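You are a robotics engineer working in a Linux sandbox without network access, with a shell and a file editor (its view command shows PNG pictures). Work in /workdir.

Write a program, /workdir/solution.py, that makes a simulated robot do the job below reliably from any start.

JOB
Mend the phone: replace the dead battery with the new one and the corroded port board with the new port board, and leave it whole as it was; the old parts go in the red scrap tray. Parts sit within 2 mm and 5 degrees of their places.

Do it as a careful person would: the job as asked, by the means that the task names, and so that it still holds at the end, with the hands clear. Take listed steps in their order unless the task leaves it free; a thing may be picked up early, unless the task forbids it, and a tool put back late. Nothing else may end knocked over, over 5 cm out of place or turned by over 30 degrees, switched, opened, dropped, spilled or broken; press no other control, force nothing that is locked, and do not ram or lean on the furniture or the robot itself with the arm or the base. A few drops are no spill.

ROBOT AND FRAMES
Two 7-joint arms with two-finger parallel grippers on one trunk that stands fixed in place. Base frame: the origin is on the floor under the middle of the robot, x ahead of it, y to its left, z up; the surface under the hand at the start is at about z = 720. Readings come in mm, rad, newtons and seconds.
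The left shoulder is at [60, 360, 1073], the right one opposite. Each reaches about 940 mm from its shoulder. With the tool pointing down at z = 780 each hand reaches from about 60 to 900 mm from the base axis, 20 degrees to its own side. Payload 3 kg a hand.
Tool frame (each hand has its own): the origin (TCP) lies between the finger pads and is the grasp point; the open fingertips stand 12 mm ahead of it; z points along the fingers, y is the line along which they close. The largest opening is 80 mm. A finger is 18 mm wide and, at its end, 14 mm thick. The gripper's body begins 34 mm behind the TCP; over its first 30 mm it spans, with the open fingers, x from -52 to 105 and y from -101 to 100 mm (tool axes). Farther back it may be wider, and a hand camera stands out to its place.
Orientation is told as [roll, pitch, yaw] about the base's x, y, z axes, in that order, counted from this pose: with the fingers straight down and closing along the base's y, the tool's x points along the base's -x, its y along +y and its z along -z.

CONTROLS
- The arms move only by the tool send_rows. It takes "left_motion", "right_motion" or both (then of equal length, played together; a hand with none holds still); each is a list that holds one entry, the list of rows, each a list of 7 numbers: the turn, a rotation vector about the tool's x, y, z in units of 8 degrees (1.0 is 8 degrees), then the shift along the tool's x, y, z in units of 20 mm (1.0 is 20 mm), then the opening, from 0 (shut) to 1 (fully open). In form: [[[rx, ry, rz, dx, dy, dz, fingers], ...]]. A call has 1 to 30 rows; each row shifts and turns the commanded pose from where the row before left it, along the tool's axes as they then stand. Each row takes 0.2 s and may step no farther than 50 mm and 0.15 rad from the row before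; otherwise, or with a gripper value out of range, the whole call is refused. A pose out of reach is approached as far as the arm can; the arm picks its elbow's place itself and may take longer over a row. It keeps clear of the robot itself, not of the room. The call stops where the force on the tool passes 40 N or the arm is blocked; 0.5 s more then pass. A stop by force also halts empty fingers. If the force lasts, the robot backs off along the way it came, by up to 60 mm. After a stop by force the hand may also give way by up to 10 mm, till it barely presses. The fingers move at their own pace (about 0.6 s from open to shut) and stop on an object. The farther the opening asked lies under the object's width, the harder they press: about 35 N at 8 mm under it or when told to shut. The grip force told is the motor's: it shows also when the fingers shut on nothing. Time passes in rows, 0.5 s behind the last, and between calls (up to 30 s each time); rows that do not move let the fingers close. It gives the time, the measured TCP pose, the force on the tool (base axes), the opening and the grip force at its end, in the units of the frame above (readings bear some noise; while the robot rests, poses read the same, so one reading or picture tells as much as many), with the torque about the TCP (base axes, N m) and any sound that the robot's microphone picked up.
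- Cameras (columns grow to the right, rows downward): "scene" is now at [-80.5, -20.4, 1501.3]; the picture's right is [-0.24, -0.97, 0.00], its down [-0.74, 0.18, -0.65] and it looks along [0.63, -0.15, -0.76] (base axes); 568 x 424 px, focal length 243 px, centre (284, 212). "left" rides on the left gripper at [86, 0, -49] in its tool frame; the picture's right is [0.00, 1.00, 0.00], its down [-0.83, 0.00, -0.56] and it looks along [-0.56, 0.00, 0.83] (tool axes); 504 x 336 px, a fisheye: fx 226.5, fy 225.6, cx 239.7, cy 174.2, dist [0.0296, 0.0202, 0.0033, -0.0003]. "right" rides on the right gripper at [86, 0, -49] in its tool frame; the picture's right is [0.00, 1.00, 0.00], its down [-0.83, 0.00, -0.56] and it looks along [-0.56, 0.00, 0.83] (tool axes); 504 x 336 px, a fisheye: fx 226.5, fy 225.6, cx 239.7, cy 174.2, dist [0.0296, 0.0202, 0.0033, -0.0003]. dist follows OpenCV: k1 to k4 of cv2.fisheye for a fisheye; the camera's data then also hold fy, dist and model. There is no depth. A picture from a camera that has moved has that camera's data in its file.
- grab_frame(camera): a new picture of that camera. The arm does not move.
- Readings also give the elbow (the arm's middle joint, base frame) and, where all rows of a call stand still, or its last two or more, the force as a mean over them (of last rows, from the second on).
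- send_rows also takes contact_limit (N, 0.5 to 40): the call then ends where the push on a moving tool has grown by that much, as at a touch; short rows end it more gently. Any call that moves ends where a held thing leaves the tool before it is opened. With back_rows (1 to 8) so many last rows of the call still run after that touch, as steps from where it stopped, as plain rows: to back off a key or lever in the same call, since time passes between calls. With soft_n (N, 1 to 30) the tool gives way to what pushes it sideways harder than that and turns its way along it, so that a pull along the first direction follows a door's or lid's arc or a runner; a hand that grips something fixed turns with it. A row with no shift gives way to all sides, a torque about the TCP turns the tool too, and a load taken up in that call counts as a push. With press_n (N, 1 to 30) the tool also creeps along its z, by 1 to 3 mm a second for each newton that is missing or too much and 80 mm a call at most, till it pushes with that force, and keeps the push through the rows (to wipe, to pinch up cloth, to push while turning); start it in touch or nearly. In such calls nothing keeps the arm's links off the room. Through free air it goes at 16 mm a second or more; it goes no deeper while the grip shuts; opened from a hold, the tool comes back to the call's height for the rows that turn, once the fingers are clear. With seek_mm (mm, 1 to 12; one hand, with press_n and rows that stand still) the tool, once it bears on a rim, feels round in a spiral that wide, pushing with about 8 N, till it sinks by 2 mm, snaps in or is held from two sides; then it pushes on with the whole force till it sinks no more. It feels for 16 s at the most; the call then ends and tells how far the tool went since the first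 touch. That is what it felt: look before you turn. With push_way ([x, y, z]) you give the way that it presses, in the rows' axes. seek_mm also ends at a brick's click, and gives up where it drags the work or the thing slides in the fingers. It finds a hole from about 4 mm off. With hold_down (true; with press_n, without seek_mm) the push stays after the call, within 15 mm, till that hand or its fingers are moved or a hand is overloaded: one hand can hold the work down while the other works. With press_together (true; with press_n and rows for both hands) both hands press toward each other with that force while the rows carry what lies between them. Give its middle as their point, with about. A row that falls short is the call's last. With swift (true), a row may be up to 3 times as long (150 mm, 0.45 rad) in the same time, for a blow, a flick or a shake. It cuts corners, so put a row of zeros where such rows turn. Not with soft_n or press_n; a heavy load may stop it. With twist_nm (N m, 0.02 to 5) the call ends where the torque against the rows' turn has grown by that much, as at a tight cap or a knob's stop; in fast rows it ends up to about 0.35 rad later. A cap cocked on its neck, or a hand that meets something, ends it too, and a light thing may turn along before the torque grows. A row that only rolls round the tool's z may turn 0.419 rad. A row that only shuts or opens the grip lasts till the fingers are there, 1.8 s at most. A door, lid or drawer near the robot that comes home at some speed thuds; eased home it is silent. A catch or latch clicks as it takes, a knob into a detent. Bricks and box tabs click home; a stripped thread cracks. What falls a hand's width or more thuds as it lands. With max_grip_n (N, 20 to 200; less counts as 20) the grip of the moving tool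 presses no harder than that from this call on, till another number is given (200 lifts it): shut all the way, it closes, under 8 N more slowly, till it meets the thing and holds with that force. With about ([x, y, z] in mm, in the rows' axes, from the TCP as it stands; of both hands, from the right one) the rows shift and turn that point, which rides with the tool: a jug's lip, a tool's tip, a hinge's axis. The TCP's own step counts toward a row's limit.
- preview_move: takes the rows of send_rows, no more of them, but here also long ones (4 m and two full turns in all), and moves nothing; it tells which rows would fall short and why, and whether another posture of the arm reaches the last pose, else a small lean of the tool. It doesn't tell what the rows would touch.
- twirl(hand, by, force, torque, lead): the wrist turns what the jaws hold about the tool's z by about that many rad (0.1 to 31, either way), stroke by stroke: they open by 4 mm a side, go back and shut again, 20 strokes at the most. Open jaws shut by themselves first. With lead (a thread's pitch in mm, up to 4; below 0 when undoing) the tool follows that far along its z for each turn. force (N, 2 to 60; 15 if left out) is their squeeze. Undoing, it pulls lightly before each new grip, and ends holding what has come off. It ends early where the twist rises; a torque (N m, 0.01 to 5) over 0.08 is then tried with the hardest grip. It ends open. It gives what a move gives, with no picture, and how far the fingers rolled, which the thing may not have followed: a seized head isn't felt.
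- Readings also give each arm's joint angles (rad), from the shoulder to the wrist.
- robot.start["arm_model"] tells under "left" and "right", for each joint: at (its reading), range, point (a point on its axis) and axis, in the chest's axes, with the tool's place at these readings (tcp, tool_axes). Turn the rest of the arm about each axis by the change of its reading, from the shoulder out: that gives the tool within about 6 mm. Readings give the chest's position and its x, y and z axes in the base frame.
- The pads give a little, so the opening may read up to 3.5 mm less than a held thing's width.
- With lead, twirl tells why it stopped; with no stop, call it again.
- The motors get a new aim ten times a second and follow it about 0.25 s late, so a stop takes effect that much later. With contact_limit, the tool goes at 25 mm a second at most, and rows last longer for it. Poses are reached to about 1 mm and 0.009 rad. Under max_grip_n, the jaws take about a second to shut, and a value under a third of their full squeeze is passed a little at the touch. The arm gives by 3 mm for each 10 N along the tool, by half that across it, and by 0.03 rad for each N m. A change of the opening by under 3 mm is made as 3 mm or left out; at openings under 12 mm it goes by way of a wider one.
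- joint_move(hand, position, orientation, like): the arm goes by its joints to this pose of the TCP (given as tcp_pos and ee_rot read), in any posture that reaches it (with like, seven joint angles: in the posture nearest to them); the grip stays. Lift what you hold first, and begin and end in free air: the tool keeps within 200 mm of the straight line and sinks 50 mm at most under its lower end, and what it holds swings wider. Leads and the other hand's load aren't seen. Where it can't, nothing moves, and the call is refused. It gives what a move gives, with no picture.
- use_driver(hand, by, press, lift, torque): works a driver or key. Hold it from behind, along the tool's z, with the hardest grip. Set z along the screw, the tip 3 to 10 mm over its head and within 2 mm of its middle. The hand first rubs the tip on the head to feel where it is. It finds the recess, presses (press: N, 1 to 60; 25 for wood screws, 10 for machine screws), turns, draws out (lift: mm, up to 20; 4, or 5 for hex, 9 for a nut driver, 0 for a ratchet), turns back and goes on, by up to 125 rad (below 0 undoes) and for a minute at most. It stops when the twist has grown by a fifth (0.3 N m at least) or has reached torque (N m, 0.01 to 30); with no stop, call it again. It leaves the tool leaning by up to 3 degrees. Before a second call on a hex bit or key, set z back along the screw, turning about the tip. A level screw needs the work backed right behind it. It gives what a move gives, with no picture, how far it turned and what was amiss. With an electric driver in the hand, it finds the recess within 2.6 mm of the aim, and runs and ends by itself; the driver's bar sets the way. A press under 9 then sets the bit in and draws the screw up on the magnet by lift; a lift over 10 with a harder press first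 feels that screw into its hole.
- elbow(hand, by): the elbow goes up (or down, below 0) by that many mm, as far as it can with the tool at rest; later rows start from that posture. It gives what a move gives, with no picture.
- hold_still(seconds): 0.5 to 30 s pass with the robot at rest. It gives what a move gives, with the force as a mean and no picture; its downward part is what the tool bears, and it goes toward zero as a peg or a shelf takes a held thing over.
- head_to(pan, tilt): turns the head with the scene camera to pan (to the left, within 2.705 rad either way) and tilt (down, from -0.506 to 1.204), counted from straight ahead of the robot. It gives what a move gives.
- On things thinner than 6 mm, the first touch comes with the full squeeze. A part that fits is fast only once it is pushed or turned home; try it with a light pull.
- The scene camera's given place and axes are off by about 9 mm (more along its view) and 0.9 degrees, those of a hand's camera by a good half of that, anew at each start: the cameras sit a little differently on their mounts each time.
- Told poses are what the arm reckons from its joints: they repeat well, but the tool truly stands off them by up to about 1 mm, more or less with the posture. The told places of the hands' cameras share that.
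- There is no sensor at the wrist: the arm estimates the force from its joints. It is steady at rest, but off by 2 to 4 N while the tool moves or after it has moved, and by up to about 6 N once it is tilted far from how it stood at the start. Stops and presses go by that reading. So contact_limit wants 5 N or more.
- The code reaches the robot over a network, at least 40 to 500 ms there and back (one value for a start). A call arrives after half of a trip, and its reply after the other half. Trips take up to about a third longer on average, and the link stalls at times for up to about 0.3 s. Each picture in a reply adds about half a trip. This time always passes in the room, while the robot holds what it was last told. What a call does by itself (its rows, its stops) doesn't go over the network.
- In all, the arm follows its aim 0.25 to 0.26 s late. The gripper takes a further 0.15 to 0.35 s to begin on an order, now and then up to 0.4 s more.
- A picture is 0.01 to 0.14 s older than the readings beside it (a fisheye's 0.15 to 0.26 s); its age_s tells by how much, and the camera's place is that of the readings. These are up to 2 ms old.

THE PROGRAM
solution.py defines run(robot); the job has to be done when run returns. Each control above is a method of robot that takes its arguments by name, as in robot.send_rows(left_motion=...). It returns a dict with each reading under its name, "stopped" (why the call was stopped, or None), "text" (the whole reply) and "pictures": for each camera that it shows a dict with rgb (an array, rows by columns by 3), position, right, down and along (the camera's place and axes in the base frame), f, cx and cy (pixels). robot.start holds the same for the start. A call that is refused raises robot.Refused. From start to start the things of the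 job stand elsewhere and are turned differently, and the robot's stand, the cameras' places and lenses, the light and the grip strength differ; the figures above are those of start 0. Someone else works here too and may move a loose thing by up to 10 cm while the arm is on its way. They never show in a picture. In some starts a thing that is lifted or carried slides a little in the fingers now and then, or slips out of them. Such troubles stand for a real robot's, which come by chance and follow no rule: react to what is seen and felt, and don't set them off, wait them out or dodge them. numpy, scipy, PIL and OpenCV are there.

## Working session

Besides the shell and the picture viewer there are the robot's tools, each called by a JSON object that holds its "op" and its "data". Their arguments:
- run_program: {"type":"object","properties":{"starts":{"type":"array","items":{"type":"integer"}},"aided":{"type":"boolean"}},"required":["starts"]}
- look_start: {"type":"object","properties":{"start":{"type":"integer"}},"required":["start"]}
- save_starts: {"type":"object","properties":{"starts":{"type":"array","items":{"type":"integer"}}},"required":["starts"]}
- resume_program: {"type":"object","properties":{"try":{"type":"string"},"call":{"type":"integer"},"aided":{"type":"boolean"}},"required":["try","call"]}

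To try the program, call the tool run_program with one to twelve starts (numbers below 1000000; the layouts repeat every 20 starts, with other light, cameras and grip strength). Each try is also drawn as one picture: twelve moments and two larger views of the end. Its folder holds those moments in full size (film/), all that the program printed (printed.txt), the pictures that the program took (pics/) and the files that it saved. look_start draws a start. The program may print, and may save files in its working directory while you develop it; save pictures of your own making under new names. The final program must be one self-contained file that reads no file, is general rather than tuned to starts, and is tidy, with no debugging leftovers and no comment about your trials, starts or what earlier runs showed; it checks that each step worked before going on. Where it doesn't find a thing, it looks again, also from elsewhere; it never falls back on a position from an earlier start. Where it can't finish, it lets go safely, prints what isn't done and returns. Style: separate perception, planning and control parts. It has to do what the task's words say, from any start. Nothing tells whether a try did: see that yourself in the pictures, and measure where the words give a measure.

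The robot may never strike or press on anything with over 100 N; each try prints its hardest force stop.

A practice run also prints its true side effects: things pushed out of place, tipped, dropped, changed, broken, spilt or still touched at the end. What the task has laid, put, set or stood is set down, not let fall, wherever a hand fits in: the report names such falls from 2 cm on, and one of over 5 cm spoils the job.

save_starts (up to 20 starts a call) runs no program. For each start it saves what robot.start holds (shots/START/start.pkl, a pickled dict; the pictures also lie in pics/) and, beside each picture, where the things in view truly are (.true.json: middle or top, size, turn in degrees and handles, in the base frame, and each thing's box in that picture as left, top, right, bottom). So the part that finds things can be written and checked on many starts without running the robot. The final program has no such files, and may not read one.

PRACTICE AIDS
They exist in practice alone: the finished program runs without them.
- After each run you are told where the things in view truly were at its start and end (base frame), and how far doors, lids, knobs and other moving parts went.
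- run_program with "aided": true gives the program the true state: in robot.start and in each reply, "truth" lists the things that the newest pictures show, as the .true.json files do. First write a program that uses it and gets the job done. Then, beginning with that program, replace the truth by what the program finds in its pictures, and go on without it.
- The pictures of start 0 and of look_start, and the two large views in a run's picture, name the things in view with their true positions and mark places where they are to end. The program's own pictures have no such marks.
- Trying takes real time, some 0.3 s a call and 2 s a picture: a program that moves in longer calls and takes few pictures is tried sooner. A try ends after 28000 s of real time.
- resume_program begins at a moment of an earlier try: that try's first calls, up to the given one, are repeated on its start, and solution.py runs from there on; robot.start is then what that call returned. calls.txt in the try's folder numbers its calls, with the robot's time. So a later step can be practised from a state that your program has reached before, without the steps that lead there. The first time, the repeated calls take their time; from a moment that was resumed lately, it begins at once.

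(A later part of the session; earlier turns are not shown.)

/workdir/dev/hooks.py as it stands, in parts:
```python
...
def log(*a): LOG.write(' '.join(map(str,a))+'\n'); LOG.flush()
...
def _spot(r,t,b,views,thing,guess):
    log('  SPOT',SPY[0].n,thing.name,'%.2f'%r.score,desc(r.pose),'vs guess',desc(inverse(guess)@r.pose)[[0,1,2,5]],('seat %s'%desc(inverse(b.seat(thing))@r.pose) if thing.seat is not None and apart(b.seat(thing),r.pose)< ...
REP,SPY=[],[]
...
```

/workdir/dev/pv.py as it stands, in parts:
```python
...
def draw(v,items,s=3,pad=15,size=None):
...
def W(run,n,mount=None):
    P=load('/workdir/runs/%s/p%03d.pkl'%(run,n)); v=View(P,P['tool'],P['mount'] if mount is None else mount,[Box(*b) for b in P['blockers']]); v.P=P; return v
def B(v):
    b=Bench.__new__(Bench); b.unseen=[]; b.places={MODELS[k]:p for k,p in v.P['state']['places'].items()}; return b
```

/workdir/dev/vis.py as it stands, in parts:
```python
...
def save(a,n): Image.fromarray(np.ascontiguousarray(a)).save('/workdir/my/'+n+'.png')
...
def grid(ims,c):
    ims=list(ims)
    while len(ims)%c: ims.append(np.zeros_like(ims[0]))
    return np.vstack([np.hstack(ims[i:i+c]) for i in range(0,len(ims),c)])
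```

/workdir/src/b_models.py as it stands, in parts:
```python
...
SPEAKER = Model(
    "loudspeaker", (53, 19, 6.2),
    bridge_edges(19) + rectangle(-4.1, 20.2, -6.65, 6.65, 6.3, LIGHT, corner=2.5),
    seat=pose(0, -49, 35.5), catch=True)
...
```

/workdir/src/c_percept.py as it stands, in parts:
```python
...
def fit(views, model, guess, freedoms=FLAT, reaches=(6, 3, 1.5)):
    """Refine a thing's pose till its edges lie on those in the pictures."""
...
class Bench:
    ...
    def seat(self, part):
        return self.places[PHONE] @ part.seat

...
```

```bash
cd /workdir; for r in 012_start0 012_start7; do echo == $r; grep -E "SPOT|##|MOUNT|HEIGHT|HOLD .*\[|STOP|real" runs/$r/log.txt | sed 's/  */ /g; s/vs guess/g/' | cut -c1-150; done
```

```text
== 012_start0
 MOUNT 5 0.96 [ 609.1 -17.5 720. 0. 0. -179.9] 1.2s
 HEIGHT right 1.0 [ 4.1 -0.6 -5.5 0. -0.1 0.8]
 SPOT 28 scrap tray 1.00 [ 804. -141.7 720. 0. 0. 0.1] g [-0.7 0.2 0. -0.3] 0.0s
 SPOT 33 back cover 1.00 [ 609.1 -17.6 755. 0. 0. -179.9] g [-0.1 0. 0. 0. ] seat [-0.1 -0.2 0. 0. 0. 0.1] 0.2s
 SPOT 49 back cover 1.00 [ 609.7 -185.5 720. 0. 0. -179.9] g [ 1.3 -0.1 0. -0. ] 0.2s
## Done: take off the back cover.
 SPOT 53 coil plate 0.90 [ 609.1 -11.8 755.5 0. 0. -179.6] g [-0.2 -0.1 -0. 0.3] seat [-0. 0.1 0. 0. 0. 0.3] 0.2s
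 SPOT 69 coil plate 0.98 [ 729.4 -17.3 720. 0. 0. -179.9] g [ 0.1 -0. 0. -0.1] 0.1s
## Done: take out the coil plate.
 SPOT 73 loudspeaker 0.67 [ 609.3 31.4 755.5 0. 0. -179.3] g [-0.4 0. -0. 0.8] seat [-0.4 0. 0. 0. 0. 0.8] 2.9s
 SPOT 89 loudspeaker 1.00 [490.7 6.2 720. 0. 0. 179.4] g [-0.1 0.2 0. -0.6] 0.1s
## Done: take out the loudspeaker.
 SPOT 93 dead battery 0.96 [609.1 -11.7 755.5 0. 0. 180. ] g [0.6 0.1 0. 0. ] seat [ 0.1 -0. 0. 0. 0. -0. ] 0.1s
 SPOT 112 dead battery 0.78 [ 803.7 -142.4 724. 0. 0. 90.1] g [-0.1 1.3 0. 0.2] 1.8s
## Done: put the dead battery in the scrap tray.
 SPOT 116 corroded port board 0.94 [ 608.9 31.5 755.5 0. 0. -179.7] g [ 0.3 -0.2 0. 0.3] seat [ 0.3 -0.2 0. 0. 0. 0.3] 0.0s
 SPOT 132 corroded port board 0.95 [ 803.5 -184.9 724. 0. 0. -179.5] g [1.6 0.4 0. 0.3] 0.3s
## Done: put the corroded port board in the scrap tray.
 SPOT 137 new port board 0.37 [ 469.8 -192.6 730. 0. 0. 28.6] g [ 3.9 -66.6 0. -0.3] 4.1s
## Searching for the new port board.
 SPOT 139 new port board 1.00 [ 409.1 -92. 730. 0. 0. -160.2] g [ -0.7 50.8 0. 171. ] 1.4s
 SPOT 144 new port board 0.98 [ 409.7 -92.1 730. 0. 0. -159.8] g [-0.6 0.2 0. 0.4] 0.1s
 SPOT 159 new port board 0.99 [ 609.1 31.5 755.5 0. 0. -180. ] g [ 0.6 -0.5 0. 0.1] seat [ 0.1 -0.5 0. 0. 0. -0. ] 0.1s
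## Done: fit the new port board.
 SPOT 164 new battery 0.90 [ 450.4 -166.2 730. 0. 0. -145.4] g [ -0.2 -34. 0. -174.2] 1.2s
 SPOT 169 new battery 0.94 [ 450.9 -166.4 730. 0. 0. -145.3] g [-0.3 0.5 0. 0. ] 0.1s
 SPOT 186 new battery 0.96 [608.8 -12. 755.5 0. 0. 180. ] g [-0.1 -0.2 0. -0.1] seat [ 0.4 0.3 0. 0. 0. -0.1] 0.2s
## Done: fit the new battery.
 SPOT 190 loudspeaker 1.00 [490.6 6. 720. 0. 0. 179.5] g [0.1 0.3 0. 0. ] 0.1s
 SPOT 206 loudspeaker 0.60 [609. 31.6 755.5 0. 0. 179.9] g [ 0.3 -0.7 0. -0.3] seat [-0.1 -0.4 0. 0. 0. -0.1] 2.2s
## Searching for the loudspeaker.
 SPOT 209 loudspeaker 0.77 [ 609. 30.6 755.5 0. 0. -179.6] g [0.2 0.3 0. 0.2] seat [-0.4 -0. 0. 0. 0. 0.3] 2.1s
 SPOT 214 loudspeaker 0.61 [ 609.3 31.9 755.5 0. 0. -179.3] g [-0.3 -1.3 0. 0.3] seat [-0.6 -1.3 0. 0. 0. 0.7] 3.6s
 SPOT 216 loudspeaker 0.91 [ 609.4 31.9 755.5 0. 0. -179.8] g [-0.2 -1. 0. 0. ] seat [-0.3 -0.7 0. 0. 0. 0.2] 0.1s
 SPOT 220 loudspeaker 0.66 [ 609.1 31.3 757. 0.3 -0.3 -179.7] g [0.3 0.6 1.5 0.2] seat [ 0. -0.1 1.5 0.3 -0.3 0.3] 3.5s
 SPOT 234 loudspeaker 0.67 [ 609.2 31.1 755.5 0. 0. -179.6] g [-0.1 0.2 -1.5 0. ] seat [-0.1 0.1 0. 0. 0. 0.4] 2.1s
## Done: refit the loudspeaker.
 SPOT 238 coil plate 1.00 [ 729.2 -17.3 720. 0. 0. -179.9] g [ 0.2 0. 0. -0.1] 0.1s
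 SPOT 254 coil plate 0.83 [ 609. -12.3 756.9 0.1 -0. -179.8] g [0.1 0.8 1.4 0.1] seat [ 0.1 0.5 1.4 0.1 -0. 0.1] 0.1s
 SPOT 267 coil plate 0.87 [609.2 -11.8 755.5 0. 0. 180. ] g [-0.2 -0.5 -1.4 -0.2] seat [-0. 0.1 0. 0. 0. -0. ] 0.1s
## Done: refit the coil plate.
 SPOT 271 back cover 1.00 [ 609.8 -185.3 720. 0. 0. -179.9] g [-0.1 -0.1 0. -0.1] 0.1s
 SPOT 287 back cover 1.00 [ 609.3 -17.7 756.2 -0. -0.6 -180. ] g [-0.2 0. 1.2 -0. ] seat [-0.2 -0.1 1.2 -0. -0.6 -0. ] 0.1s
 SPOT 302 back cover 1.00 [609.1 -17.5 755. 0. 0. 180. ] g [ 0.1 -0.1 -1.2 -0. ] seat [-0.2 -0.2 0. 0. 0. 0. ] 0.2s
## Done: refit the back cover.
real 637 cpu 47
== 012_start7
 MOUNT 5 0.99 [718.1 60.3 720. 0. 0. -89.7] 0.9s
 HEIGHT left 0.6 [-4.8 -2.1 -3.4 -0.1 0.6 -0.1]
 SPOT 28 scrap tray 1.00 [844. 255.1 720. 0. 0. -89.7] g [ 1.3 2.3 0. -0.4] 0.0s
 SPOT 32 back cover 1.00 [718.1 60.3 755. 0. 0. -89.6] g [-0.1 -0.1 0. 0.1] seat [-0.1 -0.1 0. 0. 0. 0. ] 0.2s
38 t100 l n4 [717.5 60.1 780.4] [ 0. 0.1 -179.9] o50.4 g0 F[2.1 1.5 0.6] STOP stopped in row 4 (left hand): the held thing left the tool; the commande
## Trying again with the back cover: the left hand was stopped in row 4 (left hand): the held thing left the tool; the commanded pose is now the measu
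 SPOT 43 back cover 1.00 [717.8 60.5 756.6 0.3 -0. -89.5] g [-0.4 -0.5 1.6 0.4] seat [-0.2 -0.4 1.6 0.3 -0. 0.2] 0.2s
 SPOT 59 back cover 1.00 [682.1 192.5 720. 0. 0. -89.9] g [-0.2 0.6 0. -0.4] 0.1s
## Done: take off the back cover.
 SPOT 63 coil plate 0.91 [712.1 60.4 755.5 0. 0. -90.2] g [-0.8 -0.8 0. -0.4] seat [ 0. 0. 0. 0. 0. -0.4] 0.1s
 SPOT 79 coil plate 1.00 [586.8 59.8 720. 0. 0. -89.7] g [-0. 0.3 0. 0.3] 0.1s
## Done: take out the coil plate.
 SPOT 83 loudspeaker 0.63 [669.3 60.4 755.5 0. 0. -89.6] g [-0.2 0.3 0. 0.2] seat [-0.2 0.3 0. 0. 0. 0.2] 3.0s
## Searching for the loudspeaker.
 SPOT 85 loudspeaker 0.80 [669.7 60.9 758.5 -14.1 4.4 -92.8] g [-0.7 0.7 3. -3.1] seat [ -0.8 0.4 3. -14.1 4.4 -3.1] 0.1s
 SPOT 89 loudspeaker 0.63 [669.3 60.6 755.5 0. 0. -89.2] g [ 0.6 0.4 -2.9 2.4] seat [-0.4 0. 0. 0. 0. 0.5] 2.7s
 SPOT 91 loudspeaker 0.79 [731.5 65.5 764.7 -9.9 6.9 -87.3] g [-5. 62.5 9.2 2.5] 2.1s
 SPOT 95 loudspeaker 0.79 [669.2 60. 755.5 0. 0. -89.6] g [ 3.6 -60. -19.4 -3.5] seat [-0.1 -0. 0. 0. 0. 0.2] 3.3s
 SPOT 99 loudspeaker 0.62 [669.4 60.4 755.5 0. 0. -89.6] g [-0.4 0.2 0. -0.1] seat [-0.5 0.2 0. 0. 0. 0.1] 3.9s
 SPOT 102 loudspeaker 0.81 [734.2 59.6 755.8 4.9 5.6 -86.9] g [ 0.9 65.2 0.3 2.9] 0.9s
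 SPOT 107 loudspeaker 0.83 [669.2 60.2 755.5 0. 0. -89.8] g [ -4.1 -64.6 4.8 -2.4] seat [-0. 0. 0. 0. 0. -0.] 0.8s
 SPOT 111 loudspeaker 0.64 [669.3 60.5 755.5 0. 0. -89.4] g [-0.3 0.1 0. 0.3] seat [-0.3 0.1 0. 0. 0. 0.3] 2.3s
 SPOT 114 loudspeaker 0.90 [669.8 60.9 758.2 13.7 7.7 -88.5] g [-0.7 0.8 2.7 1.3] seat [-0.8 0.8 2.7 13.7 7.7 1.3] 0.1s
 SPOT 119 loudspeaker 0.61 [669.5 60.3 755.5 0. 0. -89.7] g [ 0.9 -1. -2.5 0.6] seat [-0.2 0.5 0. 0. 0. -0. ] 2.6s
 SPOT 122 loudspeaker 0.76 [669.5 60.3 755.5 0. 0. -90.6] g [-0.1 0.5 0. -0.9] seat [ 0. 0. 0. 0. 0. -0.8] 2.1s
 SPOT 127 loudspeaker 0.62 [669.4 60.4 755.5 0. 0. -89.5] g [-0.1 -0.1 0. 1.2] seat [-0.1 -0.1 0. 0. 0. 0.4] 3.6s
 SPOT 129 loudspeaker 0.68 [600.1 61.1 716.6 15.9 9.5 -90.7] g [ -0.6 61.1 -38.9 -1. ] 3.3s
 SPOT 133 loudspeaker 0.48 [574.6 59.9 720. 0. 0. 90.4] g [ 0.8 -23.6 10.5 -176.3] 2.8s
 SPOT 135 loudspeaker 0.76 [668. 63.2 758.8 0. 0. -90.1] g [ -2.4 129. 3.3 -0.4] seat [-2.3 -1.7 3.3 0. 0. -0.5] 2.1s
 SPOT 139 loudspeaker 0.62 [669.3 60.3 755.5 0. 0. -89.6] g [ 2.9 1.3 -3.3 0.5] seat [ 0.5 -0.5 0. 0. 0. -0. ] 2.5s
 SPOT 142 loudspeaker 0.92 [666.6 63.5 760.1 7.2 4. -89.4] g [ -2.8 127.6 4.6 0.3] seat [-2.9 -2.9 4.6 7.2 4. 0.2] 1.0s
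 SPOT 147 loudspeaker 0.64 [669.3 60.5 755.5 0. 0. -89.1] g [ 3.4 2.1 -4.7 0.8] seat [ 0.2 -0.2 0. 0. 0. 0.5] 2.3s
 SPOT 150 loudspeaker 0.89 [668.9 62. 756.2 7.2 4. -88.1] g [ -1.2 129.9 0.7 1.6] seat [-0.9 -0.4 0.7 7.2 4. 1.6] 0.7s
 SPOT 155 loudspeaker 0.68 [669.2 60.4 755.5 0. 0. -89.7] g [ 1.6 0.2 -0.7 -1.1] seat [ 0.7 -0.2 0. 0. 0. 0. ] 2.3s
 SPOT 171 loudspeaker 1.00 [599. -23. 720. 0. 0. -89.7] g [-0.1 -0.1 0. -0. ] 0.1s
## Done: take out the loudspeaker.
 SPOT 175 dead battery 0.97 [712. 60.5 755.5 0. 0. -89.8] g [ 0.8 -0.3 0. -0. ] seat [-0. -0.2 0. 0. 0. 0.1] 0.1s
 SPOT 195 dead battery 0.92 [816.2 255.4 724. 0. 0. -89.7] g [-0.3 0.1 0. -0. ] 0.4s
## Done: put the dead battery in the scrap tray.
 SPOT 199 corroded port board 0.83 [668.9 60.4 755.5 0. 0. -89.9] g [-1.5 -1.1 0. -0.2] seat [-1.5 -1.1 0. 0. 0. -0.2] 0.1s
 SPOT 215 corroded port board 0.85 [852.4 297.3 724. 0. 0. -0. ] g [-4.5 0.5 0. -0.2] 0.3s
## Done: put the corroded port board in the scrap tray.
 SPOT 219 new port board 0.90 [ 698.2 -149.9 730.7 -1.9 1. -84.3] g [ -2.4 -50.9 0.7 -8.8] 1.3s
 SPOT 223 new port board 1.00 [ 698.1 -150. 730. 0. 0. -84.3] g [ 0.2 -0.1 -0.7 -0. ] 0.1s
 MOUNT 5 0.95 [717.4 60.3 720. 0. 0. -90. ] 0.6s
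 HEIGHT right 1.1 [ 3.6 3.6 0.9 -0. -0.3 0.2]
 SPOT 245 new port board 0.92 [ 697.3 -150.5 730. 0. 0. -84.4] g [-1.3 -0.2 0. 0.2] 0.1s
 SPOT 263 new port board 0.92 [668.2 59.9 755.5 0. 0. -90.2] g [ 0.4 -0.1 0. -0.2] seat [ 0.1 -0.5 0. 0. 0. 0. ] 0.1s
## Done: fit the new port board.
 SPOT 267 new battery 0.93 [ 779.7 -129.2 730. 0. 0. -69.8] g [-2.8 34.3 0. 5.9] 0.7s
 SPOT 271 new battery 0.96 [ 780.2 -129.5 730. 0. 0. -69.9] g [ 0.5 0.4 0. -0.1] 0.1s
278 t646 r n16 [713.2 57.4 782.9] [ 0.3 -0.1 -179.5] o33.2 g0 F[-0.9 -1.4 -1.4] STOP stopped in row 15 (right hand): the held thing left the tool; the
## Trying again with the new battery: the right hand was stopped in row 15 (right hand): the held thing left the tool; the commanded pose is now the m
 SPOT 283 new battery 1.00 [716.5 44.9 758.4 0.7 0.6 -88.2] g [12.4 4.1 2.9 1.3] 0.8s
 SPOT 299 new battery 0.87 [711. 60.3 755.5 0. 0. -90.2] g [ 0.1 -1. 0. -0. ] seat [-0.2 -0.3 0. 0. 0. -0.2] 0.2s
## Done: fit the new battery.
 SPOT 303 loudspeaker 1.00 [598. -23.3 720. 0. 0. -89.8] g [ 0.3 -1. 0. -0.1] 0.1s
 SPOT 320 loudspeaker 0.67 [669.2 60.4 757.6 1.5 -0.3 -89.4] g [0.1 0.3 2.1 0.9] seat [-0.5 0.5 2.1 1.5 -0.3 0.7] 2.5s
 SPOT 334 loudspeaker 0.64 [668.4 60. 755.5 0. 0. -89.3] g [ 0.3 -0.9 -2.1 0.1] seat [-0.2 -0.3 0. 0. 0. 0.8] 2.5s
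## Searching for the loudspeaker.
 SPOT 337 loudspeaker 0.77 [668.1 60.6 755.5 0. 0. -90.6] g [-0.2 -1.1 -2.1 -1.3] seat [-0.4 -0.1 0. 0. 0. -0.5] 2.7s
 SPOT 342 loudspeaker 0.64 [668.3 60.2 755.5 0. 0. -89.3] g [0.4 0.3 0. 1.3] seat [-0.1 0.1 0. 0. 0. 0.8] 3.1s
 SPOT 345 loudspeaker 0.73 [ 770.4 62.9 742.2 31.9 -7.1 -103. ] g [ -1.4 101.2 -15.4 -13.7] 3.6s
 SPOT 349 loudspeaker 0.75 [668.4 60. 755.5 0. 0. -90. ] g [ 27.3 -78.5 60.7 7.5] seat [ 0. -0.3 0. 0. 0. 0.2] 2.6s
 SPOT 353 loudspeaker 0.63 [668.6 60. 755.5 0. 0. -89.5] g [-0. 0.2 0. 0.4] seat [-0. -0.1 0. 0. 0. 0.6] 3.2s
 SPOT 355 loudspeaker 0.80 [668.4 60. 755.5 0. 0. -88.8] g [ 0.3 -0.8 -2.1 0.6] seat [ 0. -0.2 0. 0. 0. 1.3] 0.1s
 SPOT 359 loudspeaker 0.63 [668.5 60. 755.5 0. 0. -89.7] g [ 0. 0.1 0. -0.9] seat [ 0. -0.1 0. 0. 0. 0.4] 2.5s
 SPOT 361 loudspeaker 0.82 [668.5 60.4 755.5 0. 0. -91.4] g [-0. -0.8 -2.1 -2. ] seat [-0.1 -0.2 0. 0. 0. -1.3] 0.1s
 SPOT 365 loudspeaker 0.62 [668.5 60.3 755.5 0. 0. -89.6] g [0.1 0.1 0. 1.8] seat [-0. -0.2 0. 0. 0. 0.5] 2.7s
 SPOT 367 loudspeaker 0.69 [668.6 60.5 755.5 0. 0. -89.7] g [-0.1 -0.6 -2.1 -0.4] seat [-0. 0. 0. 0. 0. 0.2] 2.8s
 SPOT 371 loudspeaker 0.67 [668.5 60. 755.5 0. 0. -89.3] g [ 0.5 -0.2 0. 0.4] seat [ 0.5 -0.2 0. 0. 0. 0.6] 3.1s
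## Done: refit the loudspeaker.
 SPOT 375 coil plate 1.00 [586. 59.5 720. 0. 0. -90. ] g [ 0.4 -0.9 0. -0.2] 0.1s
 SPOT 390 coil plate 0.81 [711.8 59.8 756.9 -0.4 0.1 -89.4] g [-0.1 -0.2 1.4 0.8] seat [ 0.2 0.2 1.4 -0.4 0.1 0.7] 0.1s
 SPOT 404 coil plate 0.87 [711.5 60.1 755.5 0. 0. -89.2] g [-0.3 -0.3 -1.4 0.2] seat [-0. 0. 0. 0. 0. 0.9] 0.1s
## Done: refit the coil plate.
 SPOT 408 back cover 1.00 [681.6 192.4 720. 0. 0. -90.3] g [ 0.1 -0.5 0. -0.3] 0.0s
 SPOT 415 back cover 1.00 [682.3 192.6 720. 0. 0. -89.9] g [-0.1 0.7 0. 0.4] 0.3s
 SPOT 431 back cover 1.00 [717.9 60.3 756.2 0. -0.1 -89.9] g [-0.3 0.1 1.2 0.1] seat [ 0.2 -0.4 1.2 0. -0.1 -0.1] 0.2s
 SPOT 447 back cover 0.96 [717.9 60.5 755. 0. 0. -90. ] g [-0.2 0.1 -1.2 -0.1] seat [-0.1 -0.1 0. 0. 0. -0.1] 0.1s
## Done: refit the back cover.
real 985 cpu 103
```

```bash
cd /workdir && cat > dev/lg.sh <<'EOF'
#!/bin/bash
# lg.sh run from to
awk -v a=$2 -v b=$3 '/^[0-9]+ /{n=$1} n>=a && n<=b' /workdir/runs/$1/log.txt | sed 's/  */ /g; s/vs guess/g/; s/\[ /[/g' | cut -c1-140
EOF
chmod +x dev/lg.sh; dev/lg.sh 012_start7 183 215; dev/lg.sh 012_start7 36 40
cd dev; cat > h5.py <<'EOF'
from pv import *
ims=[]
for r,n,T in (('012_start0',73,None),('012_start0',206,None),('012_start7',83,None),('012_start7',334,None),('012_start0',89,1),('012_start7',171,1)):
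    v=W(r,n); b=B(v); T=b.seat(SPEAKER) if T is None else b.places[SPEAKER]; T=fit([v],SPEAKER,T).pose
    v.rgb=v.rgb*1.0; im=draw(v,[(SPEAKER,T)],4,size=(620,380)); ims.append((255*(im/255.)**.6).astype(np.uint8))
save(grid(ims,2),'a')
EOF
python3 h5.py
```

```text
183 t446 l n17 [712.3 60.4 769.3] [0. -0.1 -179.7] o47.5 g0 F[1.4 1.2 1.5] CL touch
184 t448 l n4 [712.2 60.5 769.3] [0. -0.1 -179.7] o43.0 g18 F[1.4 0.1 1.1] 
185 t449 l n4 [712.2 60.4 779.6] [0. -0.1 -179.7] o43.0 g18 F[0. -0.3 -0.2] 
 truth dead battery [712. 60. 768. -90. 0.]
186 t453 l n16 [813.9 257. 781. ] [-0.1 -0.1 -179.7] o43.0 g18 F[-0.7 -0.6 0.1] 
 truth dead battery [814. 257. 770. -90. 0.]
187 pic left
 HOLD dead battery kept
 holder phone 0.69 [1.4 0.7 0.2] 0.2s
 holder scrap tray 1.00 [1.4 2. 0.3] 0.0s
188 t457 l n13 [814.4 256.7 745. ] [-0.1 -0.1 -179.7] o43.0 g17 F[0.8 0.1 0.2] CL 
 truth dead battery [814. 256. 734. -90. 0.]
189 t458 l n1 [816.2 255.4 744. ] [-0.1 -0.1 -179.7] o43.0 g18 F[1.1 -0.7 0.2] 
 truth dead battery [816. 255. 733. -90. 0.]
190 t462 l n20 [816.4 255.1 737.4] [0. -0.1 -179.7] o43.0 g18 F[0.3 0.8 1.3] CL touch
 truth dead battery [816. 255. 726. -90. 0.]
191 t464 l n3 [816.4 255.1 737.4] [0. -0.1 -179.7] o52.1 g0 F[0.4 0.7 0.7] 
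192 t466 l n8 [770.1 282.9 781.8] [0. -0.1 -179.7] o52.1 g0 F[1.4 0.5 -0.1] 
193 pic left
194 t469 l n7 [770.7 226.3 781.5] [0. -0.1 -179.7] o52.1 g0 F[0.5 1.2 0.1] 
195 pic left
 holder phone 0.79 [-0.1 0.1 -0. ] 0.3s
 holder scrap tray 1.00 [-0.1 -0.1 -0.1] 0.0s
 SPOT 195 dead battery 0.92 [816.2 255.4 724. 0. 0. -89.7] g [-0.3 0.1 0. -0. ] 0.4s
## Done: put the dead battery in the scrap tray.
196 t473 l n14 [608.1 86.8 812.6] [0. -0.1 -179.7] o52.1 g0 F[0. 0.3 1.6] 
197 pic left
198 t476 l n7 [608.3 30.7 812.9] [0. -0.1 -179.7] o52.1 g0 F[0. 1.3 1.4] 
199 pic left
 SPOT 199 corroded port board 0.83 [668.9 60.4 755.5 0. 0. -89.9] g [-1.5 -1.1 0. -0.2] seat [-1.5 -1.1 0. 0. 0. -0.2] 0.1s
 PLAN corroded port board Scrap [0. 0. 0.9 0. 0. 0. ] True
200 t478 l n5 [669.3 60.5 812.7] [0. -0.1 -179.7] o47.0 g0 F[0.3 -0.1 1.8] 
201 t481 l n13 [669.2 60.3 776. ] [0. -0.1 -179.7] o47.0 g0 F[0.3 0.8 0.9] CL 
202 t482 l n1 [669.2 60.3 776.2] [0. -0.1 -179.7] o47.0 g0 F[0.3 0.8 0.8] 
203 t486 l n17 [669.5 59.4 769. ] [-0.1 -0.1 -179.7] o47.0 g0 F[-0.4 0.8 0.8] CL touch
204 t488 l n4 [669.2 60.3 768.9] [-0.1 -0.1 -179.7] o43.0 g17 F[0.4 0.3 0.7] 
205 t490 l n4 [669.2 60.1 780. ] [-0.1 -0.1 -179.7] o43.0 g18 F[1.6 1. 0.7] 
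 truth corroded port board [669. 60. 768. -90. 0.]
206 t495 l n22 [856.1 297.7 781.5] [8.5 -0.9 -89.9] o43.0 g18 F[-0.2 -0.4 1. ] 
 truth corroded port board [858. 297. 770. 0. 8.]
207 pic left
 HOLD corroded port board kept
 holder scrap tray 1.00 [0.3 -0.8 0. ] 0.0s
208 t499 l n11 [855.7 298.1 749.3] [8.5 -0.9 -89.9] o43.0 g18 F[1.4 1.1 1. ] CL 
 truth corroded port board [858. 297. 738. 0. 8.]
209 t500 l n1 [855. 297.8 750. ] [8.5 -0.9 -89.9] o43.0 g17 F[0.2 1. 2.7] 
210 t505 l n21 [855.1 297.4 741.5] [8.4 -0.9 -89.9] o43.0 g18 F[-0.4 1.3 2.4] CL touch
 truth corroded port board [857. 296. 730. 0. 8.]
211 t506 l n3 [854.3 297.4 741.7] [8.3 -0.8 -89.9] o52.1 g0 F[0.5 0.6 2.9] 
 truth dead battery [812. 255. 726. -90. 0.]
 truth corroded port board [852. 296. 725. 0. 0.]
 truth red scrap tray [836. 255. 734. -90. 0.]
212 t509 l n10 [758.9 240.5 780.9] [0. 0.1 -89.8] o52.1 g0 F[1.9 -0.3 0.7] 
213 pic left
214 t512 l n7 [815. 240.7 780.7] [0. 0.1 -89.8] o52.1 g0 F[-0.3 0.7 0.4] 
215 pic left
 holder phone 0.66 [-1.2 -0.4 -0.1] 0.3s
 holder scrap tray 0.95 [-1.4 -7.5 0.1] 0.0s
 SPOT 215 corroded port board 0.85 [852.4 297.3 724. 0. 0. -0. ] g [-4.5 0.5 0. -0.2] 0.3s
## Done: put the corroded port board in the scrap tray.
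36 t96 l n12 [717.4 60.5 769.1] [0. 0.1 -179.9] o69.9 g0 F[0.9 0.4 1.3] CL 
37 t99 l n4 [717.3 60.1 769.2] [0. 0.1 -179.9] o59.6 g18 F[0.6 1.6 0.6] pop 
38 t100 l n4 [717.5 60.1 780.4] [0. 0.1 -179.9] o50.4 g0 F[2.1 1.5 0.6] STOP stopped in row 4 (left hand): the held thing left the tool; the
## Trying again with the back cover: the left hand was stopped in row 4 (left hand): the held thing left the tool; the commanded pose is now
39 t102 l n3 [717.5 60. 780.4] [0. 0.1 -179.9] o68.0 g0 F[2. 1.5 0.6] 
40 t104 l n7 [701.3 87.7 827.2] [0. 0.1 -179.9] o68.0 g0 F[0.9 0.6 0.8] 
```

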